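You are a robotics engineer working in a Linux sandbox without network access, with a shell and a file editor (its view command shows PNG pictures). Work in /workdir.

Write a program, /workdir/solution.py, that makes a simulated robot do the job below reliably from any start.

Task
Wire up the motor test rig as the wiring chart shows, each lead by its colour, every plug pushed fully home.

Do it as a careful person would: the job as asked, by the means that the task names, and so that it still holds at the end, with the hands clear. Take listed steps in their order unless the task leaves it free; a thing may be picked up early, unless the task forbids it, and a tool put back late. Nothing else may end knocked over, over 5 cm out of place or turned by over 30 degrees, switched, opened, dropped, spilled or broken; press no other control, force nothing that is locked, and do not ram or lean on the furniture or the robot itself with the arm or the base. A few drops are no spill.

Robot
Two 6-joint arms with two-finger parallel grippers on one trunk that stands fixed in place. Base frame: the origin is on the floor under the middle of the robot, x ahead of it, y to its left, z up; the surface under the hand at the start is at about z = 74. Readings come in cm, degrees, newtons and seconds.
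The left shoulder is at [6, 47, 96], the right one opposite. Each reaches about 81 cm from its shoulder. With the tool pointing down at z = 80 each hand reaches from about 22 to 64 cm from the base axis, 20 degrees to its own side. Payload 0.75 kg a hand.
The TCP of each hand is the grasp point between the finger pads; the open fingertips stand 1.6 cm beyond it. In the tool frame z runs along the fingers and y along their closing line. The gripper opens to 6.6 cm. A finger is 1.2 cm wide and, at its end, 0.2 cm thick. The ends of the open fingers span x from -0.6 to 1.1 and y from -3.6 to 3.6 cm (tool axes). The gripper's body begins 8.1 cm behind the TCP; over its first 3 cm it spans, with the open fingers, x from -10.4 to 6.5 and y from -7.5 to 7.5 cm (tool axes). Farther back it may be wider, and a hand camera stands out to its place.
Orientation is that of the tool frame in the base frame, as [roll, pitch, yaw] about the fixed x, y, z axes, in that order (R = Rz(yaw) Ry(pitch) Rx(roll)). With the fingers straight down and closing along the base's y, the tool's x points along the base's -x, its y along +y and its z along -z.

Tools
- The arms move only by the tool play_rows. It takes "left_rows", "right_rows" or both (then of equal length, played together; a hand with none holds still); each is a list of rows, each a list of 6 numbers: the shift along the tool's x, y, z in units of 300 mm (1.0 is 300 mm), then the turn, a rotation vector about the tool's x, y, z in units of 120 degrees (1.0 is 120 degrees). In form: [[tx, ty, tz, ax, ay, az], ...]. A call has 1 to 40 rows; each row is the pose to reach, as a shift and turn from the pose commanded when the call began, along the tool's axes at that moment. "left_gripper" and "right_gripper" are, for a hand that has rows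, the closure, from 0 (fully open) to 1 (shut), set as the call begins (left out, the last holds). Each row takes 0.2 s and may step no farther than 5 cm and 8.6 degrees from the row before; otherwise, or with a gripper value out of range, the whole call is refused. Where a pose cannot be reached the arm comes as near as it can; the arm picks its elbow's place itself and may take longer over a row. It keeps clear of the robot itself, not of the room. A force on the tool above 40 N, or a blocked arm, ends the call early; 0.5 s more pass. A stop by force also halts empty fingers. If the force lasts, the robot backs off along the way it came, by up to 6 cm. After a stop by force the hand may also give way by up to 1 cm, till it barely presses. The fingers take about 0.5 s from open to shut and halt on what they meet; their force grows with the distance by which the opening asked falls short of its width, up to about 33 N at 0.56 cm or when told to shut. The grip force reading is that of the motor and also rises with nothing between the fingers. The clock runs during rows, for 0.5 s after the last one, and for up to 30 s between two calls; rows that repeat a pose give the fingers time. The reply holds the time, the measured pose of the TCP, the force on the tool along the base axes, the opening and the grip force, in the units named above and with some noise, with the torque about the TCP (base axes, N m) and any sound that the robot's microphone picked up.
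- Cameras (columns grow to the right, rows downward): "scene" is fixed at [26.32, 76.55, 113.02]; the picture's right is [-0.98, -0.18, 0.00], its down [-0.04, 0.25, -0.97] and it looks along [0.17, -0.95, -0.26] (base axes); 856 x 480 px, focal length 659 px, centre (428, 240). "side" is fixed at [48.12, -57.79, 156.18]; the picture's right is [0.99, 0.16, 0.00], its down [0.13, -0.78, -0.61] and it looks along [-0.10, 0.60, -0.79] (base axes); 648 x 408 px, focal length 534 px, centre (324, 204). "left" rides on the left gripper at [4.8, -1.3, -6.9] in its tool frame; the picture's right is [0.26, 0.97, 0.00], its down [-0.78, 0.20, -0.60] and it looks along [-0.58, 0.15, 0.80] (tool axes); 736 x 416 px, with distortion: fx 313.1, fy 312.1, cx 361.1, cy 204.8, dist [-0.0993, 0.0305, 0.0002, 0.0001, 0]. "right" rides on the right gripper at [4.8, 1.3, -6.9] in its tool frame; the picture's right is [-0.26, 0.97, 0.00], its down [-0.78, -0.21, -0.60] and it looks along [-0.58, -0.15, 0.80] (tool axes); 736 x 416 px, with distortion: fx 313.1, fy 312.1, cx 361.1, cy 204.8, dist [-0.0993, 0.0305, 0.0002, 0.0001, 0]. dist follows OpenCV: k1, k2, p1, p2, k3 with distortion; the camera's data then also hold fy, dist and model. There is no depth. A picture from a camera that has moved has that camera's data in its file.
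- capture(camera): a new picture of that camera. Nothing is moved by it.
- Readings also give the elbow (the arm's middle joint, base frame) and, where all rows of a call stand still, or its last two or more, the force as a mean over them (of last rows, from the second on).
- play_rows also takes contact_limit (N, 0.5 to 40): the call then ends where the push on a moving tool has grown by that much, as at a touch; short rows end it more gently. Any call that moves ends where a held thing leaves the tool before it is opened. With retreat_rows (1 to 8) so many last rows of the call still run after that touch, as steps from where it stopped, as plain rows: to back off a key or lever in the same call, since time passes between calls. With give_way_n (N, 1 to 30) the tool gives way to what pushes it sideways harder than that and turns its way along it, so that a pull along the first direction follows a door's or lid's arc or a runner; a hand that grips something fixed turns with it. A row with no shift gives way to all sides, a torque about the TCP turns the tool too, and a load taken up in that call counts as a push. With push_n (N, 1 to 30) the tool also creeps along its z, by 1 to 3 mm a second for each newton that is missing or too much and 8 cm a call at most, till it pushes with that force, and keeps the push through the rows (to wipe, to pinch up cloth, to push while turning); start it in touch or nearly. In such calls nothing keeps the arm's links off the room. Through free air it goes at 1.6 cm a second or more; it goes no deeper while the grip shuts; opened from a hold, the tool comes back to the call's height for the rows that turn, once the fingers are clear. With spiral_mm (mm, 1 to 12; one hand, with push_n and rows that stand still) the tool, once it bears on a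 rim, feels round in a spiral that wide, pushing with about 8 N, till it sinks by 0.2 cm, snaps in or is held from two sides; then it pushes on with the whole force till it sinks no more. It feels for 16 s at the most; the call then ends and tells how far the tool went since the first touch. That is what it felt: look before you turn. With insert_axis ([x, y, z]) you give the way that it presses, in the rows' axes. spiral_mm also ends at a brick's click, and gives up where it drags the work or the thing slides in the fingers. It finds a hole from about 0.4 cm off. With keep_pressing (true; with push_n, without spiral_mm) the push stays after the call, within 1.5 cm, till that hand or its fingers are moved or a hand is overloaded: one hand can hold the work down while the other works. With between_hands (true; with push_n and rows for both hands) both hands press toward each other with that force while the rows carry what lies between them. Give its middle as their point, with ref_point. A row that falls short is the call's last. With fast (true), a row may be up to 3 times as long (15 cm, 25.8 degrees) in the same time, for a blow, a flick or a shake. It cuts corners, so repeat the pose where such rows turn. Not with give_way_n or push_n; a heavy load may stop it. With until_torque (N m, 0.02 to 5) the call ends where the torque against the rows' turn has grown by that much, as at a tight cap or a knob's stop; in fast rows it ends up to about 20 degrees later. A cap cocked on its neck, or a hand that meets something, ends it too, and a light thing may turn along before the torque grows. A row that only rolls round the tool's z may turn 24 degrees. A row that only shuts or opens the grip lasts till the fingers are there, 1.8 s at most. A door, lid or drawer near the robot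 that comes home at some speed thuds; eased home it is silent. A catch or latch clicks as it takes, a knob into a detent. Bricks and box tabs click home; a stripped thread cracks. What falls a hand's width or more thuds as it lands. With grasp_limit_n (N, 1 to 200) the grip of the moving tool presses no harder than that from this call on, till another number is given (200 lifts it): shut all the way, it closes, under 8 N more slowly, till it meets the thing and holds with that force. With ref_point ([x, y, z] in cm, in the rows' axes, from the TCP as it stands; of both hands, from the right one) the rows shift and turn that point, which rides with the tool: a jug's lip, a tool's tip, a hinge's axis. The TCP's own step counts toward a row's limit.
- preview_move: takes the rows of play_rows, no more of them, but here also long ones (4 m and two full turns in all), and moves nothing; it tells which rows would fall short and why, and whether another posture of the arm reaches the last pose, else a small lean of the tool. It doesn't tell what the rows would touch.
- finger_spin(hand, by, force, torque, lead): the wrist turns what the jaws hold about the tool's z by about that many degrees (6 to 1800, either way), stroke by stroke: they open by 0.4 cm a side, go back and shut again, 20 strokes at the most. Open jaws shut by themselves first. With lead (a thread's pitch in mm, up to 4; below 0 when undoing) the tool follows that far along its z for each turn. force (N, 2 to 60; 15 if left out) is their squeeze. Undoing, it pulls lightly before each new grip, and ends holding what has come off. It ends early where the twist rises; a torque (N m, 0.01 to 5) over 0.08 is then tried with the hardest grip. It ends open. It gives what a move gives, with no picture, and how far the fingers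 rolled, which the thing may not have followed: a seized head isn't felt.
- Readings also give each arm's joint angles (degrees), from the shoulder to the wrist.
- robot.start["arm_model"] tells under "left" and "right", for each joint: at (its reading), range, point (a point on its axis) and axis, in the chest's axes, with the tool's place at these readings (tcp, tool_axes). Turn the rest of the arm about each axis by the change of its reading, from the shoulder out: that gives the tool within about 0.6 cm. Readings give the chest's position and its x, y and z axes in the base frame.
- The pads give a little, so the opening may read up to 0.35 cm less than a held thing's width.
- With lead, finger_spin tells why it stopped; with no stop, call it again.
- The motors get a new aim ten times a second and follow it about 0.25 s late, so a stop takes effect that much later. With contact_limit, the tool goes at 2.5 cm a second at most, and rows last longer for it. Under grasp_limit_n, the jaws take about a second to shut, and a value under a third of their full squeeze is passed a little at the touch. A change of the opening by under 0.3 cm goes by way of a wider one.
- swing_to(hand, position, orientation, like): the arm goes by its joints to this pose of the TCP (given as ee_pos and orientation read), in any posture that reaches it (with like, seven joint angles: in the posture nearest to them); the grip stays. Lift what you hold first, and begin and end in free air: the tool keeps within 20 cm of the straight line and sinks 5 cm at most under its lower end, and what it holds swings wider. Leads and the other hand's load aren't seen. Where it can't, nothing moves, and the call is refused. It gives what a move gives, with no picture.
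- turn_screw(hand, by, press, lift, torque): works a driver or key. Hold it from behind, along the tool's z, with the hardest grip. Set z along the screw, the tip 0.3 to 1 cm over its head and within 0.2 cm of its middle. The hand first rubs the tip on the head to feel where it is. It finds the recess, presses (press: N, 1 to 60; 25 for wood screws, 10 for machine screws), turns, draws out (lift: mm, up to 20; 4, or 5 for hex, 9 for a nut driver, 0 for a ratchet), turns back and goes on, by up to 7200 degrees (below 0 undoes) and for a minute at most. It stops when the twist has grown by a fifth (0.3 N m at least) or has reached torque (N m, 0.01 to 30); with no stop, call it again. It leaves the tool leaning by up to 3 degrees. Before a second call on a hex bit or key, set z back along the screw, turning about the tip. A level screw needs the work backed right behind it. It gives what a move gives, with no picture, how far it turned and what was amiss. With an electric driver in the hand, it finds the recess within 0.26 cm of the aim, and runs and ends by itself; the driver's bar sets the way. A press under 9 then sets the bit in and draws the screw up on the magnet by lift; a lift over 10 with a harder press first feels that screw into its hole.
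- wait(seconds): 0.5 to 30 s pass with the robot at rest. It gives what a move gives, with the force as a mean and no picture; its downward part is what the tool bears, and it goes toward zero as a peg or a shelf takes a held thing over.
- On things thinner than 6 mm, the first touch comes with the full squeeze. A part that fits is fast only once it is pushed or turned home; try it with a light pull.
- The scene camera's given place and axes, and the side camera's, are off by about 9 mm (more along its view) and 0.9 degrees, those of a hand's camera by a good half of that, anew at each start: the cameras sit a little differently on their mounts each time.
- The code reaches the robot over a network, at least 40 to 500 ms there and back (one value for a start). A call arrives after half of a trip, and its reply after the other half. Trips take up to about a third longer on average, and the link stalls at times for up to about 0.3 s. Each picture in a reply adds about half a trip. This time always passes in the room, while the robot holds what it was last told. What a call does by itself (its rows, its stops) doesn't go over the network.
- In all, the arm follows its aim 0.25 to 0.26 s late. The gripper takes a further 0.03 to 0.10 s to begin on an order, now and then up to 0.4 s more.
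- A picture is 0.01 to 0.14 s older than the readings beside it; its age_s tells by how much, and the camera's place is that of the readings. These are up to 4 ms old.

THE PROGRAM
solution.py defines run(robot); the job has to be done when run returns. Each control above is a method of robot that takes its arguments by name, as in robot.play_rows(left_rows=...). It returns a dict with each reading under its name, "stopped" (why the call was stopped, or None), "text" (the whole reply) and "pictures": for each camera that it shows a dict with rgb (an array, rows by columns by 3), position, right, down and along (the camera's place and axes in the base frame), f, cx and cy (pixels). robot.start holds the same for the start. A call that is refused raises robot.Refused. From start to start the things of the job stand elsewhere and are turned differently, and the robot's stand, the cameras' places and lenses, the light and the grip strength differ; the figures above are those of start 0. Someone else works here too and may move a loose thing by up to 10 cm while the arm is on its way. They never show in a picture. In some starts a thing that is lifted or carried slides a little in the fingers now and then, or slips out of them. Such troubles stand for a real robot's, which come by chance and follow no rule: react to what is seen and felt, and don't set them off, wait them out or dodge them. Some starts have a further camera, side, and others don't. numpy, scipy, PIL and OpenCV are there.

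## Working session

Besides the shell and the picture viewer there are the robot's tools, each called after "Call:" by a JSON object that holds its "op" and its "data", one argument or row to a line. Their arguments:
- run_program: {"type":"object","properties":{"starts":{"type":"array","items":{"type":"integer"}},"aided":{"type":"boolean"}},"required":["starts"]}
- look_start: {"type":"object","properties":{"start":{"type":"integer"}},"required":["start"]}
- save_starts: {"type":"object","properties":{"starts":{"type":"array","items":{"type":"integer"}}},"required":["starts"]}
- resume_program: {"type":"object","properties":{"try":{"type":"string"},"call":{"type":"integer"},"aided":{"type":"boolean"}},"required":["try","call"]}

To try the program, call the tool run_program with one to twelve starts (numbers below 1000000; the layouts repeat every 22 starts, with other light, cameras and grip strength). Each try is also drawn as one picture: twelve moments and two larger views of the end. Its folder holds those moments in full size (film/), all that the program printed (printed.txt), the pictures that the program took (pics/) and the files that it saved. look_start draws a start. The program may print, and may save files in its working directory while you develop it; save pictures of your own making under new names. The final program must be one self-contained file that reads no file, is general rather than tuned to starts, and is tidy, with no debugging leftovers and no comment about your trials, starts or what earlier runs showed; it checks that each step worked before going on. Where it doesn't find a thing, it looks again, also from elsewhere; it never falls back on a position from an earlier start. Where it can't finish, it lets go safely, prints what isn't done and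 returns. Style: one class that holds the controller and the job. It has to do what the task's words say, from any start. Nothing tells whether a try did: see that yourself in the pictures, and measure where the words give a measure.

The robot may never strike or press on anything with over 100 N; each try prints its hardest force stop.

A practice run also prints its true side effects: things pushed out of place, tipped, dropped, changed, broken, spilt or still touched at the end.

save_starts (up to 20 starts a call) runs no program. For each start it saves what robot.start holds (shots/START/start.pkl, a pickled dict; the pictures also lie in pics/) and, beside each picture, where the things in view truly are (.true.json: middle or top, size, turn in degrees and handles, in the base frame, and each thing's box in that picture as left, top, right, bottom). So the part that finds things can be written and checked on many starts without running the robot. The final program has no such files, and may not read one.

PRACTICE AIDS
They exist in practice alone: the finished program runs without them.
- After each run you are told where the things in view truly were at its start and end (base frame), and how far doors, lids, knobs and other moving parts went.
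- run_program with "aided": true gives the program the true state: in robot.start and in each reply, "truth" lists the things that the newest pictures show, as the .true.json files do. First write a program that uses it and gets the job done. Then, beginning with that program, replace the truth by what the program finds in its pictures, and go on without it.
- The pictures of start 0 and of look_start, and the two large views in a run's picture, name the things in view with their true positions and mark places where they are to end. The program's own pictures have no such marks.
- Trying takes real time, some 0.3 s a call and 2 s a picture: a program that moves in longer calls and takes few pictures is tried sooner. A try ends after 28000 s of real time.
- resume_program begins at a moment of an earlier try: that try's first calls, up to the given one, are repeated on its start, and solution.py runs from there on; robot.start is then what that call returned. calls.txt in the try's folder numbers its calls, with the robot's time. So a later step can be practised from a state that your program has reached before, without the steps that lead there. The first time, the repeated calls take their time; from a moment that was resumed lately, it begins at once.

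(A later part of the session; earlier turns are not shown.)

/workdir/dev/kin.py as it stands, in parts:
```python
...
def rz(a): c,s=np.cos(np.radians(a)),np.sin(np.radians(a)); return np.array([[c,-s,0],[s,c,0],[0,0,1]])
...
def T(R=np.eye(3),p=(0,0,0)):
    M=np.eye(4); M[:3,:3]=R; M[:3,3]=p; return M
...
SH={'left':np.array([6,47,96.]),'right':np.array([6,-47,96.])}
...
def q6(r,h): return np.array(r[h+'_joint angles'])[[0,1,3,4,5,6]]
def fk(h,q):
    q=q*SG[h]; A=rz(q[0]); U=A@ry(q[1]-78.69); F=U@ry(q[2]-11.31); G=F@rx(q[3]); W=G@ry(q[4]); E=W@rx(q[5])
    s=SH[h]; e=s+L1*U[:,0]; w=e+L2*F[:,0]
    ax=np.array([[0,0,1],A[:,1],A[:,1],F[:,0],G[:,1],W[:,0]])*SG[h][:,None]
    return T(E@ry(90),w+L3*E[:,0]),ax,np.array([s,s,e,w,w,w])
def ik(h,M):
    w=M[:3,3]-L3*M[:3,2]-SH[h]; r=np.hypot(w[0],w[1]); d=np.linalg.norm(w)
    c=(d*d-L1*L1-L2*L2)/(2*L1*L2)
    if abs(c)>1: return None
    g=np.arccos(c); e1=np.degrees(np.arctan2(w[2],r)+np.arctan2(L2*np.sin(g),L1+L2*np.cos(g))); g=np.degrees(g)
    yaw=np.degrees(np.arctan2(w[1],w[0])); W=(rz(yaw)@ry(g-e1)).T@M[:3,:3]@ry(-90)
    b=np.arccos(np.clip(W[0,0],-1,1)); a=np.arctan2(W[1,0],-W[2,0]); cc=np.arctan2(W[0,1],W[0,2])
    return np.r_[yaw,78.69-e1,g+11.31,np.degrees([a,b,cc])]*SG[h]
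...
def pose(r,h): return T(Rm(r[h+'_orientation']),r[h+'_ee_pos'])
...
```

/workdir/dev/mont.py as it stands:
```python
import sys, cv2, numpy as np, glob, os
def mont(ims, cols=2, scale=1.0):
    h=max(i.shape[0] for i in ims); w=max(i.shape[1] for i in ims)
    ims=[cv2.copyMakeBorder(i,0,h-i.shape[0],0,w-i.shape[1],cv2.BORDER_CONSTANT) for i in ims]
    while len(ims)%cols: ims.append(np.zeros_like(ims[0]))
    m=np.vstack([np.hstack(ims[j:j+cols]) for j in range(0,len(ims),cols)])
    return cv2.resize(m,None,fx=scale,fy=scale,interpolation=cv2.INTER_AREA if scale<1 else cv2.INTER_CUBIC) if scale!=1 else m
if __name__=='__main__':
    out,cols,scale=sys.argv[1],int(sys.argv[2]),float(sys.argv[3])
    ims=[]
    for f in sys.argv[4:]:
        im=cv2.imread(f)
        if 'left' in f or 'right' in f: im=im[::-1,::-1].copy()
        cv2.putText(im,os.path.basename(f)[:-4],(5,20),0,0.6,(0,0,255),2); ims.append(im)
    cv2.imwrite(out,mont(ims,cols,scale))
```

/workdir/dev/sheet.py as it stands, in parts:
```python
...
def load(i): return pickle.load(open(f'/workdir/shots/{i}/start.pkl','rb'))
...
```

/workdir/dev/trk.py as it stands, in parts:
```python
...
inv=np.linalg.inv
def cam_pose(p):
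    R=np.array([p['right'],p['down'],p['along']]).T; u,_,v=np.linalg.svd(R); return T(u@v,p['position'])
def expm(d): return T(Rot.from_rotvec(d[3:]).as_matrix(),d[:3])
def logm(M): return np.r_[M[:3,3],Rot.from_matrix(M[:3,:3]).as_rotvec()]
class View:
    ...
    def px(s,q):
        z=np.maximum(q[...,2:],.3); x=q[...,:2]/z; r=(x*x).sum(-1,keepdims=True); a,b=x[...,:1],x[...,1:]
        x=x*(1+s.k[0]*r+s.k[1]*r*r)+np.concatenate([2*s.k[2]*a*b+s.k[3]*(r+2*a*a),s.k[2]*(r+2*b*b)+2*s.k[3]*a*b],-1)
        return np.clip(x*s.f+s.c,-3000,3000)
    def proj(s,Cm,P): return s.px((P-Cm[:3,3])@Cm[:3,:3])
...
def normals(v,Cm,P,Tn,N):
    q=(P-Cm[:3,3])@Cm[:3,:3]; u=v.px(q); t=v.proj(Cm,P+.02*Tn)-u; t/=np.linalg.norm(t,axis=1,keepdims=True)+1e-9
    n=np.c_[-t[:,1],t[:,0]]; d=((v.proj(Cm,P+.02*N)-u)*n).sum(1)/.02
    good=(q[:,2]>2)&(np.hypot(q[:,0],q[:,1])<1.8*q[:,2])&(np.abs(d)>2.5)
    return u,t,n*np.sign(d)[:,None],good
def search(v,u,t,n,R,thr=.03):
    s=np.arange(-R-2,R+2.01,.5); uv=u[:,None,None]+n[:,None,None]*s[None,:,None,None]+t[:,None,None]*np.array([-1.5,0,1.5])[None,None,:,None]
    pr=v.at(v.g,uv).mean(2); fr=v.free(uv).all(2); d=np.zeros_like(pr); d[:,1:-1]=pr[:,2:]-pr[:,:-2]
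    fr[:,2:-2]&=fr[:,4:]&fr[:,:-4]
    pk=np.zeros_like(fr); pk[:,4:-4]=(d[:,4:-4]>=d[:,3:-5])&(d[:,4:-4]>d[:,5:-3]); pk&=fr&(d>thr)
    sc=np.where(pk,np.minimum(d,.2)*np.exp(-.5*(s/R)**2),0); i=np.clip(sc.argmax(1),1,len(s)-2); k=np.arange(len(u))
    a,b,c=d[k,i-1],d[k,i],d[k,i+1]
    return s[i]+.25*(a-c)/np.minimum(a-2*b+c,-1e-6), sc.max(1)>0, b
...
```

```bash
cd /workdir; cat > dev/cal3.py <<'E'
from trk import *
import json,os,sys
from scipy.optimize import least_squares
O=[o for o in pickle.load(open('/workdir/dev/cal1.pkl','rb')) if o['info']['inl']>90 and o['info']['inl']>.6*o['info']['seen']]
runs=sorted({o['run'] for o in O})
for o in O:
    h=o['h']=o['e']['cam']; o['M']=pose(o['e']['read'],h); q=o['q']=ik(h,o['M']); _,o['ax'],o['pt']=fk(h,q)
    o['cam']=cam_pose(o['e']['pic']); o['L']=np.linalg.cholesky(inv(inv(o['info']['H']*4+np.eye(6))+np.diag([.03]*3+[.002]*3)**2)).T
    ax,pt=o['ax'],o['pt']; M=o['M']
    masses=[((pt[1]+pt[2])/2,.8,1),((pt[2]+pt[3])/2,.7,2),(M[:3,3]-11*M[:3,2]-1.5*M[:3,0],.9,5)]
    o['tau']=np.array([sum(ax[j]@np.cross(c-pt[j],[0,0,-m*9.81])/100 for c,m,k in masses if k>=j) for j in range(6)])
    o['lag']=(ik(h,o['e']['cmd'][h])-q) if run_ok(o) else np.zeros(6) if 0 else None if 0 else np.zeros(6) if 1 else 0
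E
sed -i '$d' dev/cal3.py; cat >> dev/cal3.py <<'E'
    o['F']=np.array(o['e']['read'][h+'_wrist_force']); o['Tq']=np.array(o['e']['read'][h+'_torque'])
    o['lag']=np.array([ax[j]@(np.cross((M[:3,3]-pt[j])/100,o['F'])+o['Tq']) for j in range(6)])
def pred(o,dq,dm,dg):
    D=np.eye(4)
    for a,p,x in zip(o['ax'],o['pt'],dq):
        R=Rot.from_rotvec(a*np.radians(x)).as_matrix(); D=D@T(R,p-R@p)
    return inv(o['G']@T(rz(dg[3]),dg[:3]))@D@o['cam']@expm(np.r_[dm[:3],np.radians(dm[3:])])
def solve(run,feats):
    S=[o for o in O if o['run']==run]; nf=len(feats); n=12+6*nf
    def P(x,o):
        y=x[4+n*(o['h']=='right'):][:n]; return pred(o,y[:6]+sum(y[12+6*i:18+6*i]*f(o) for i,f in enumerate(feats)),y[6:12],x[:4])
    pri=np.r_[.5,.5,.3,.5,np.tile(np.r_[[2]*6,[.4]*3,[.5]*3,[2]*6*nf],2)]
    f=lambda x: np.concatenate([o['L']@logm(inv(o['C'])@P(x,o)) for o in S]+[x/pri])
    s=least_squares(f,np.zeros(4+2*n),loss='soft_l1',f_scale=2,max_nfev=12); x=s.x
    print(run,len(S),'rig',x[:4],'cost',round(s.cost))
    for k,h in enumerate(SH):
        y=x[4+n*k:][:n]; E=np.array([logm(inv(o['C'])@P(x,o)) for o in S if o['h']==h]); E[:,3:]*=57.3
        print(' ',h,'q',y[:6],'mount',y[6:12],'res',1.48*np.median(np.abs(E),0))
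        for i in range(nf): print('      f',i,y[12+6*i:18+6*i])
    for o in S: o['res']=logm(inv(o['C'])@P(x,o))
if __name__=='__main__':
  for run in runs: solve(run,[])
  for run in runs: solve(run,[lambda o:o['tau'],lambda o:np.tanh(o['tau']/.03),lambda o:np.tanh(o['lag']/.1)])
E
time python3 dev/cal3.py
```

```text
004_start0 67 rig [-0.75 -0.56  0.1  -0.02] cost 432
  left q [-0.77 -0.5   0.19  4.12 -0.06  0.88] mount [-0.38 -0.04  0.25  0.32 -0.5  -0.33] res [0.06 0.16 0.07 0.25 0.2  0.14]
  right q [-0.3   0.28 -0.16 -0.47  1.82  0.44] mount [-0.61  0.18  0.23 -0.62  0.54  0.45] res [0.07 0.11 0.04 0.3  0.18 0.08]
004_start2 62 rig [-0.25  0.21  0.42  0.43] cost 895
  left q [ 0.16 -0.01 -0.06 -2.11  0.66 -0.61] mount [-0.27  0.1   0.17 -0.13 -0.24  0.59] res [0.08 0.12 0.05 0.34 0.19 0.1 ]
  right q [ 1.71 -0.08 -0.85 -1.17 -1.94 -0.12] mount [-0.15 -0.51  0.42 -0.71  0.58  0.3 ] res [0.2  0.33 0.2  0.51 0.47 0.44]
004_start9 63 rig [-0.61  0.1   0.18  0.26] cost 226
  left q [-0.08 -0.08  0.05 -0.93  1.34  0.36] mount [-0.31  0.22  0.72  0.83 -0.13 -0.07] res [0.04 0.11 0.03 0.16 0.1  0.08]
  right q [ 0.45 -0.05 -0.09 -0.21 -0.74 -2.  ] mount [ 0.43  0.31  0.29  0.36 -0.   -0.18] res [0.04 0.09 0.05 0.27 0.21 0.11]
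004_start0 67 rig [-0.79 -0.55 -0.09  0.01] cost 484
  left q [-0.68  0.05  0.1   3.69  0.07  0.66] mount [-0.4  -0.04  0.23  0.43 -0.18 -0.88] res [0.06 0.13 0.08 0.37 0.25 0.19]
      f 0 [-0.   -0.05 -0.04  0.26 -0.17 -0.  ]
      f 1 [-0.    0.05  0.1  -0.07 -0.03 -0.14]
      f 2 [ 0.    0.06 -0.01  0.1   0.05 -0.08]
  right q [-0.25  0.09  0.   -0.42  1.48  0.21] mount [-0.62  0.09  0.32 -0.55  0.33  0.57] res [0.06 0.12 0.04 0.3  0.21 0.1 ]
      f 0 [ 0.    0.01  0.   -0.05  0.05  0.  ]
      f 1 [-0.    0.09  0.   -0.06  0.08  0.05]
      f 2 [-0.01  0.03  0.    0.   -0.01  0.04]
004_start2 62 rig [0.02 0.43 0.49 0.65] cost 696
  left q [-0.15 -0.07  0.06 -2.16  0.68 -0.57] mount [-0.23  0.13  0.08  0.04 -0.26  0.51] res [0.06 0.09 0.04 0.26 0.14 0.19]
      f 0 [ 0.    0.03 -0.08 -0.28  0.   -0.  ]
      f 1 [ 0.   -0.07  0.06 -0.15 -0.02  0.06]
      f 2 [-0.02 -0.01  0.   -0.05 -0.   -0.05]
  right q [ 1.91  0.11 -0.13 -1.33 -2.05  0.03] mount [-0.26 -0.46  0.49 -0.66  0.54  0.48] res [0.13 0.15 0.12 0.44 0.35 0.25]
      f 0 [-0.    0.03 -0.38 -0.17  0.03 -0.  ]
      f 1 [ 0.    0.11 -0.13 -0.41  0.11 -0.04]
      f 2 [ 0.08 -0.09 -0.05 -0.04  0.02 -0.23]
004_start9 63 rig [-0.62  0.07  0.17  0.2 ] cost 204
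  left q [-0.05  0.02  0.03 -0.97  1.5   0.36] mount [-0.3   0.24  0.7   0.88 -0.15 -0.12] res [0.03 0.09 0.03 0.12 0.11 0.09]
      f 0 [ 0.    0.   -0.04 -0.01 -0.14 -0.05]
      f 1 [-0.    0.02  0.03 -0.05 -0.1  -0.01]
      f 2 [-0.   -0.01 -0.04 -0.01  0.06  0.01]
  right q [ 0.43 -0.08  0.23 -0.24 -0.69 -2.03] mount [ 0.45  0.33  0.27  0.3  -0.03 -0.1 ] res [0.04 0.09 0.04 0.24 0.17 0.1 ]
      f 0 [ 0.    0.02 -0.16  0.34 -0.17  0.12]
      f 1 [-0.   -0.08  0.23 -0.03 -0.02  0.04]
      f 2 [-0.01 -0.03 -0.03  0.01  0.06  0.04]
real	2m28.637s
user	2m34.952s
sys	0m0.380s
```

```bash
cd /workdir; cat > dev/fin0.py <<'E'
from trk import *
from mont import mont
L=pickle.load(open('/workdir/runs/004_start9/log.pkl','rb'))['log']
ims=[]
for h in ('left',):
  for w in (6.6,3.3,1.2):
    E=[e for e in L if e['cam']==h and abs(e['read'][h+'_grip_width']-w)<.2]
    im=np.percentile([e['pic']['rgb'] for e in E],70,axis=0)[::-1,::-1,::-1]
    im=np.clip(255*(im/255.)**.5*1.3-40,0,255).astype('u1')
    ims.append(im)
L=pickle.load(open('/workdir/runs/004_start9/log.pkl','rb'))['log']
E=[e for e in L if e['cam']=='right' and abs(e['read']['right_grip_width']-1.2)<.2]
ims.append(np.clip(255*(np.percentile([e['pic']['rgb'] for e in E],70,axis=0)[::-1,::-1,::-1]/255.)**.5*1.3-40,0,255).astype('u1'))
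cv2.imwrite('/workdir/v/a.jpg',mont(ims))
E
python3 dev/fin0.py
```

```text
(no output)
```

View /workdir/v/a.jpg

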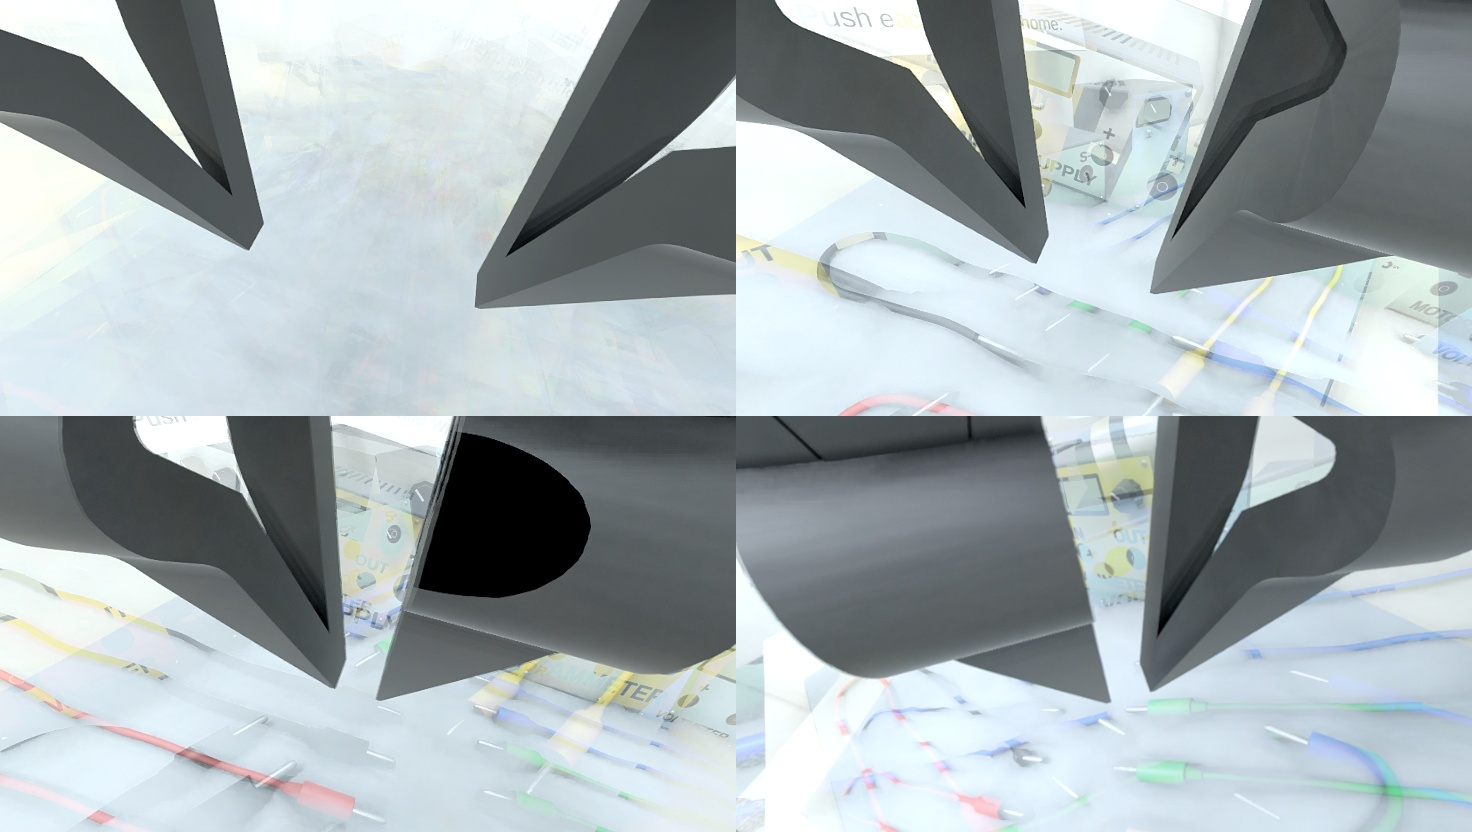

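```bash
cd /workdir; cat > dev/fin1.py <<'E'
from trk import *
from mont import mont
from scipy.optimize import least_squares
import json
def mount0(h):
    s=1 if h=='left' else -1
    R=np.array([[.256*s,.9667,0],[-.776,.2055*s,-.5963],[-.5765,.1527*s,.8027]]).T; u,_,v=np.linalg.svd(R)
    return T(u@v,[4.75,-1.25*s,-6.95])
if __name__=='__main__':
  A=[]
  for i in range(26):
    s=pickle.load(open(f'/workdir/shots/{i}/start.pkl','rb'))
    A.append([(inv(pose(s,h))@cam_pose(s['pictures'][h]))[:3].ravel() for h in SH])
  print(np.round(np.mean(A,0),4).tolist(),np.std(A,0).max())
  L=pickle.load(open('/workdir/runs/004_start9/log.pkl','rb'))['log']; v=View(L[0]['pic'])
  Cm=mount0('left')@expm(np.r_[-.3,.24,.7,np.radians([.85,-.14,-.1])])
  obs={'A':[(6.6,1,263,222),(3.3,1,312,235),(1.2,1,345,245),(6.6,-1,477,273)],'B':[(6.6,1,249,249),(3.3,1,301,262),(1.2,1,335,272)],'Bi':[(6.6,-1,475,307),(3.3,-1,415,293),(1.2,-1,376,285)],
  'V':[(6.6,1,232,195),(3.3,1,289,208),(1.2,1,330,217),(6.6,-1,507,256),(3.3,-1,436,244)],'K':[(6.6,1,82,57),(3.3,1,173,68),(1.2,1,243,76),(3.3,-1,520,118)],'N':[(6.6,1,55,120),(3.3,1,140,137),(1.2,1,218,152),(6.6,-1,660,245),(3.3,-1,505,211),(1.2,-1,407,193)]}
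  for k,ob in obs.items():
    s=least_squares(lambda p:np.concatenate([v.proj(Cm,np.array([p[0],sg*(w/2+p[1]),p[2]]))-[735-x,415-y] for w,sg,x,y in ob]),[0,0,0.]); print(k,s.x,s.fun)
E
python3 dev/fin1.py
```

```text
[[0.2557, -0.7758, -0.5768, 4.7819, 0.9667, 0.2051, 0.1527, -1.2617, -0.0002, -0.5967, 0.8025, -7.0057], [-0.2561, -0.7758, -0.5767, 4.7679, 0.9667, -0.2055, -0.1528, 1.2678, -0.0, -0.5966, 0.8025, -6.9458]] 0.06472156187987925
A [-0.13 -0.03  1.48] [ 0.37 -1.22 -0.12 -0.18 -0.5   1.86 -0.01 -0.56]
B [ 0.79 -0.02  1.54] [-0.14 -0.03  0.48 -0.53 -0.34  0.54]
Bi [0.82 0.02 1.59] [-0.09 -0.73  0.74 -0.24 -0.67  0.99]
V [ 0.14  0.22 -0.15] [-0.4  -0.49 -0.01 -0.42  2.12 -0.24  0.91 -0.91  0.09  2.57]
K [ 0.98  0.58 -4.4 ] [-0.18  1.4  -1.23  0.52  1.6   0.13  0.72 -1.4 ]
N [ 1.93  0.58 -3.93] [ 0.64 -1.18 -7.11 -2.37  2.81 -0.62 -4.32  0.03  0.57 -0.15  0.98  2.25]
```

```bash
cd /workdir; cat > dev/fin2.py <<'E'
from trk import *
from mont import mont
from scipy.optimize import least_squares, minimize
import json
def mount0(h):
    s=1 if h=='left' else -1
    R=np.array([[.2559*s,-.7758,-.5768],[.9667,.2053*s,.1528*s],[0,-.5967,.8025]]); u,_,v=np.linalg.svd(R)
    return T(u@v,[4.775,-1.265*s,-6.975])
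KM={('004_start0','left'):[-0.38,-0.04,0.25,0.32,-0.5,-0.33],('004_start0','right'):[-0.61,0.18,0.23,-0.62,0.54,0.45],('004_start2','left'):[-0.27,0.1,0.17,-0.13,-0.24,0.59],('004_start2','right'):[-0.15,-0.51,0.42,-0.71,0.58,0.3],('004_start9','left'):[-0.31,0.22,0.72,0.83,-0.13,-0.07],('004_start9','right'):[0.43,0.31,0.29,0.36,0,-0.18]}
# edges: (p0,p1,outward)
F=dict(xa=-.13,xb=.8,zt=1.55,xa2=-.95,ea2=.42,eb=.08,xb2=1.6,eb2=2.2,xv=.14,ev=.22,xk=.98,ek=.58,dw=0.)
def fmodel(f,w,near):
    P=[];Tn=[];N=[]
    for sg in(1,-1):
        E=[((f['xb'],f['eb'],f['zt']),(f['xb2'],f['eb2'],-2.5),(1,1,0),14)]
        if sg!=near or w>2.8: E+=[((f['xa'],0,f['zt']),(f['xa2'],f['ea2'],-2.5),(-1,0,0),20)]
        if sg!=near or w>5: E+=[((f['xa'],0,f['zt']),(f['xb'],0,f['zt']),(0,0,1),8)]
        for a,b,n,m in E:
            a,b=[np.array([p[0],sg*(w/2+f['dw']+p[1]),p[2]]) for p in(a,b)]
            for t in np.linspace(.1,.9,m): P.append(a+(b-a)*t); Tn.append((b-a)/np.linalg.norm(b-a)); N.append((n[0],n[1]*sg,n[2]))
    return np.array(P),np.array(Tn),np.array(N,float)
if __name__=='__main__':
  S=[]
  for (run,h),km in KM.items():
    L=pickle.load(open(f'/workdir/runs/{run}/log.pkl','rb'))['log']; vs=[]
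    for w in(6.6,3.3,1.2):
        E=[e for e in L if e['cam']==h and abs(e['read'][h+'_grip_width']-w)<.2]
        vs.append((w if w>2 else 1.188,View({**E[0]['pic'],'rgb':np.percentile([e['pic']['rgb'] for e in E],70,axis=0).astype('u1')})))
    S.append(dict(h=h,km=np.array(km),d=np.array(km),vs=vs))
  CM=lambda s,d: mount0(s['h'])@expm(np.r_[d[:3],np.radians(d[3:])])
  keys=[k for k in F if k not in('xv','ev','xk','ek')]
  for R in(20,12,6,3,2):
    ob=[]
    for i,s in enumerate(S):
        for w,v in s['vs']:
            near=-1 if s['h']=='left' else 1; u,t,n,g=normals(v,CM(s,s['d']),*fmodel(F,w,near)); e,fo,st=search(v,u,t,n,R,.15); fo&=g
            ob.append((i,w,v,near,fo,(u+n*e[:,None])[fo],n[fo]))
    def res(x):
        f={**F,**dict(zip(keys,x))}; D=x[len(keys):].reshape(-1,6)
        return np.concatenate([((v.proj(CM(S[i],D[i]),fmodel(f,w,near)[0][fo])-uv)*n).sum(1) for i,w,v,near,fo,uv,n in ob]+[(D[i]-s['km'])/[.1,.1,.1,.3,.3,.3] for i,s in enumerate(S)])
    r=least_squares(res,np.r_[[F[k] for k in keys],np.ravel([s['d'] for s in S])],loss='cauchy',f_scale=R/4,max_nfev=8)
    F.update(zip(keys,r.x))
    for s,d in zip(S,r.x[len(keys):].reshape(-1,6)): s['d']=d
    print(R,np.median(np.abs(r.fun)),np.percentile(np.abs(r.fun),90),len(r.fun))
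  print({k:round(float(x),3) for k,x in F.items()})
  for s in S: print(s['h'],s['d'],s['d']-s['km'])
  # knuckle / mask model
  def hull(v,Cm,k,w,sc=4):
    m=np.zeros((v.h//sc,v.w//sc),'u1'); a=np.linspace(0,2*np.pi,48)
    for sg in(1,-1):
        t=np.linspace(0,1.35,8)[:,None,None]
        tip=np.array([[F['xa'],0,F['zt']],[F['xb'],0,F['zt']],[F['xb'],F['eb'],F['zt']],[F['xa'],F['eb'],F['zt']]])
        up=np.array([[F['xa2'],F['ea2'],-2.5],[F['xb2'],F['ea2'],-2.5],[F['xb2'],F['eb2'],-2.5],[F['xa2'],F['eb2'],-2.5]])
        kn=np.array([np.c_[k[0]+k[2]*np.cos(a),e+(F['ea2']/4.05)*(1-e0)*(k[1]+k[5]*np.sin(a)+4)*-1,k[1]+k[5]*np.sin(a)] for e,e0 in zip(np.linspace(k[3],k[4],6),np.linspace(0,1,6))])
        for Q in((tip+(up-tip)*t).reshape(-1,3),kn.reshape(-1,3)):
            Q=Q*[1,sg,1]+[0,sg*w/2,0]; q=(Q-Cm[:3,3])@Cm[:3,:3]; q=q[q[:,2]>.3]
            if len(q)>2: cv2.fillConvexPoly(m,cv2.convexHull((v.px(q)/sc*16).astype('i4')),1,shift=4)
    return m
  D=[(v,CM(s,s['d']),w,cv2.resize(v.rgb.max(2),(184,104),interpolation=cv2.INTER_AREA)<105) for s in S for w,v in s['vs']]
  def cost(k): 
    c=0
    for v,Cm,w,d in D: m=hull(v,Cm,k,w)>0; c+=(d&~m).sum()+.4*(m&~d).sum()
    return c
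  k=np.array([1.3,-6,2,.6,4,2])
  for _ in range(3): r=minimize(cost,k,method='Nelder-Mead',options=dict(initial_simplex=k+np.r_[np.zeros((1,6)),np.eye(6)*.5],maxfev=400)); k=r.x; print(k,r.fun)
  ims=[]
  for v,Cm,w,d in [D[i] for i in(1,2,5,17)]:
    im=np.ascontiguousarray(v.rgb[:,:,::-1]); cs,_=cv2.findContours(hull(v,Cm,k,w,1),cv2.RETR_LIST,cv2.CHAIN_APPROX_NONE); cv2.drawContours(im,cs,-1,(0,0,255)); ims.append(im[::-1,::-1])
  cv2.imwrite('/workdir/v/a.jpg',mont(ims,2,.8))
E
time python3 dev/fin2.py
```

```text
20 0.2916510782200763 1.1280612441704767 1329
12 0.15120761940808514 0.4192680651754771 1327
6 0.13142036973136095 0.3812881525953756 1324
3 0.12639335431468024 0.36647779004544756 1323
2 0.12465488411078196 0.3541656363236056 1323
{'xa': -0.1, 'xb': 0.881, 'zt': 1.424, 'xa2': -1.5, 'ea2': 0.383, 'eb': 0.179, 'xb2': 1.666, 'eb2': 1.907, 'xv': 0.14, 'ev': 0.22, 'xk': 0.98, 'ek': 0.58, 'dw': -0.002}
left [-0.47 -0.05  0.21  0.37 -0.09 -0.13] [-0.09 -0.01 -0.04  0.05  0.41  0.2 ]
right [-0.68  0.19  0.26 -0.64  0.76 -0.06] [-0.07  0.01  0.03 -0.02  0.22 -0.51]
left [-0.26  0.    0.17 -0.16  0.08 -0.09] [ 0.01 -0.1  -0.   -0.03  0.32 -0.68]
right [-0.25 -0.33  0.74 -0.28 -0.29  0.9 ] [-0.1   0.18  0.32  0.43 -0.87  0.6 ]
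left [-0.29  0.26  0.56  0.81 -0.08 -0.1 ] [ 0.02  0.04 -0.16 -0.02  0.05 -0.03]
right [ 0.41  0.31  0.31  0.27 -0.31 -0.12] [-0.02 -0.    0.02 -0.09 -0.31  0.06]
[ 0.05 -4.93  2.35  0.58  3.48  2.03] 6763.000000000001
[ 0.17 -4.95  2.48  0.57  2.82  1.44] 6313.8
[ 0.09 -4.99  2.6   0.6   2.77  1.53] 6204.4
real	0m59.260s
user	1m1.282s
sys	0m0.804s
```

View /workdir/v/a.jpg

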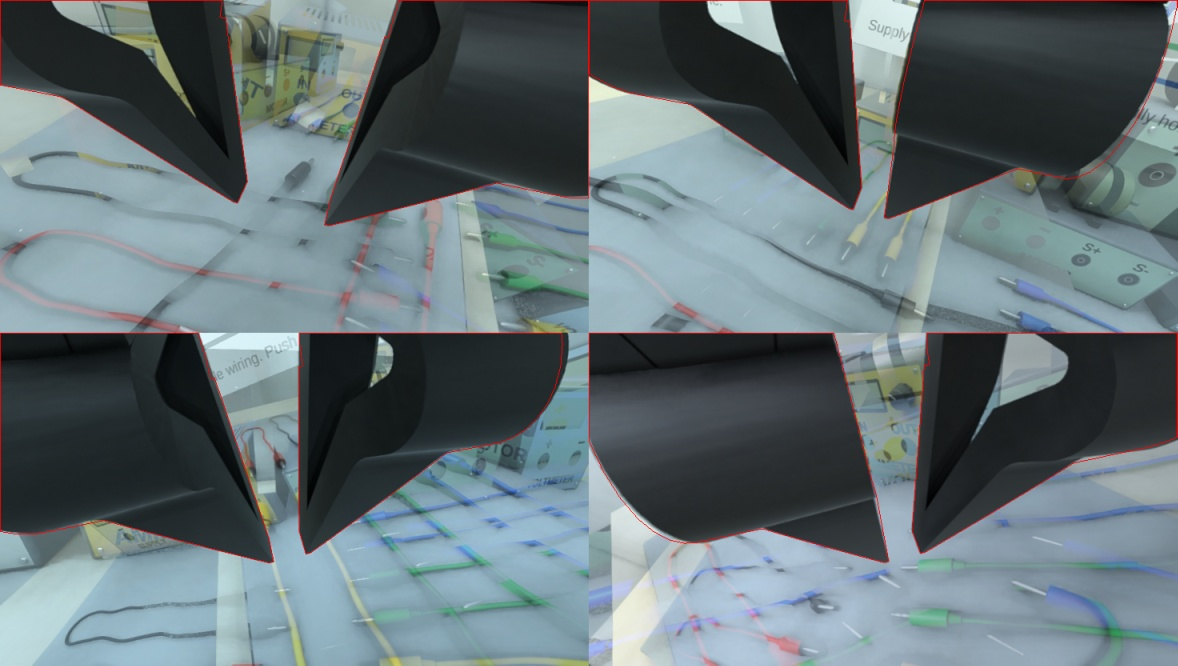

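```bash
cd /workdir; cat > dev/fr2.py <<'E'
from trk import *
for run in ('004_start0','004_start9','004_start2'):
  L=pickle.load(open(f'/workdir/runs/{run}/log.pkl','rb'))['log']
  if run[-1]=='2': L=L[:60]
  for h in SH:
    E=[e for e in L if e['cam']==h]; X=[];Y=[];Mo=[];Q=[]
    for e in E:
        M=pose(e['read'],h); q=ik(h,M); _,ax,pt=fk(h,q); F=np.array(e['read'][h+'_wrist_force']); Tq=np.array(e['read'][h+'_torque'])
        Y.append([ax[j]@(np.cross((M[:3,3]-pt[j])/100,F)+Tq) for j in range(6)]); X.append(ik(h,e['cmd'][h])-q)
        m=inv(M)@cam_pose(e['pic']); Mo.append(np.r_[m[:3,3],Rot.from_matrix(m[:3,:3]).as_rotvec(degrees=True)]); Q.append(q-q6(e['read'],h))
    X,Y=np.array(X),np.array(Y)
    print(run,h,'K',np.array([np.polyfit(X[:,j],Y[:,j],1)[0] for j in range(6)]),'corr',np.array([np.corrcoef(X[:,j],Y[:,j])[0,1] for j in range(6)]),'tau lo/hi',np.percentile(Y,15,0),np.percentile(Y,85,0))
    print('     mount',np.mean(Mo,0)[:3],np.std(Mo,0),'ik-q',np.mean(Q,0),np.std(Q,0))
E
python3 dev/fr2.py
```

```text
004_start0 left K [-2.77  0.32 -7.22  0.06  3.57  0.03] corr [-0.44  0.28 -0.82  0.08  0.37  0.16] tau lo/hi [-1.06 -0.19 -4.23 -0.2  -2.72 -0.07] [1.19 2.27 5.84 0.31 3.91 0.08]
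     mount [ 4.76 -1.23 -6.99] [0.03 0.02 0.02 0.05 0.05 0.03] ik-q [ 0.02 -0.14  0.15 -0.04 -0.03  0.09] [0.04 0.04 0.08 0.09 0.07 0.08]
004_start0 right K [-3.48 -0.18 -6.31 -0.17  2.54  0.01] corr [-0.58 -0.22 -0.79 -0.24  0.29  0.1 ] tau lo/hi [-1.39  0.14 -3.89 -0.23 -2.69 -0.06] [1.07 1.51 4.93 0.39 3.21 0.08]
     mount [ 4.75  1.23 -6.93] [0.04 0.02 0.03 0.05 0.05 0.03] ik-q [ 0.   -0.13  0.13 -0.03 -0.03  0.08] [0.04 0.04 0.06 0.09 0.07 0.09]
004_start9 left K [-2.77  0.4  -7.86  0.01  4.11  0.04] corr [-0.47  0.51 -0.83  0.03  0.53  0.33] tau lo/hi [-1.01  0.34 -4.05 -0.2  -2.81 -0.07] [1.2  2.07 5.53 0.21 3.88 0.07]
     mount [ 4.75 -1.31 -6.99] [0.04 0.03 0.02 0.04 0.05 0.02] ik-q [ 0.   -0.15  0.17 -0.03 -0.06  0.07] [0.04 0.04 0.06 0.09 0.07 0.09]
004_start9 right K [-3.38 -0.54 -6.8   0.01  0.88  0.01] corr [-0.6  -0.51 -0.89  0.02  0.14  0.04] tau lo/hi [-1.18  0.04 -3.7  -0.28 -2.24 -0.07] [1.08 1.33 4.33 0.29 2.67 0.08]
     mount [ 4.82  1.31 -6.97] [0.04 0.03 0.02 0.05 0.04 0.03] ik-q [ 0.   -0.13  0.13  0.   -0.02  0.06] [0.04 0.03 0.04 0.12 0.06 0.12]
004_start2 left K [-0.95  0.09 -4.94  0.03 -0.6   0.01] corr [-0.12  0.07 -0.62  0.04 -0.07  0.09] tau lo/hi [-1.67  0.09 -3.87 -0.35 -2.46 -0.06] [1.16 1.97 5.6  0.29 3.76 0.05]
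     mount [ 4.77 -1.22 -7.02] [0.04 0.04 0.02 0.04 0.03 0.04] ik-q [ 0.01 -0.14  0.15 -0.03 -0.03  0.08] [0.03 0.04 0.06 0.08 0.06 0.09]
004_start2 right K [-2.78 -0.21 -5.52  0.44  3.26 -0.01] corr [-0.6  -0.21 -0.87  0.35  0.6  -0.08] tau lo/hi [-1.53 -0.16 -4.03 -0.28 -2.26 -0.04] [1.17 1.29 4.9  0.56 2.75 0.05]
     mount [ 4.67  1.25 -6.92] [0.02 0.03 0.02 0.03 0.04 0.03] ik-q [ 0.03 -0.09  0.09 -0.08  0.01  0.13] [0.03 0.04 0.05 0.07 0.05 0.08]
```

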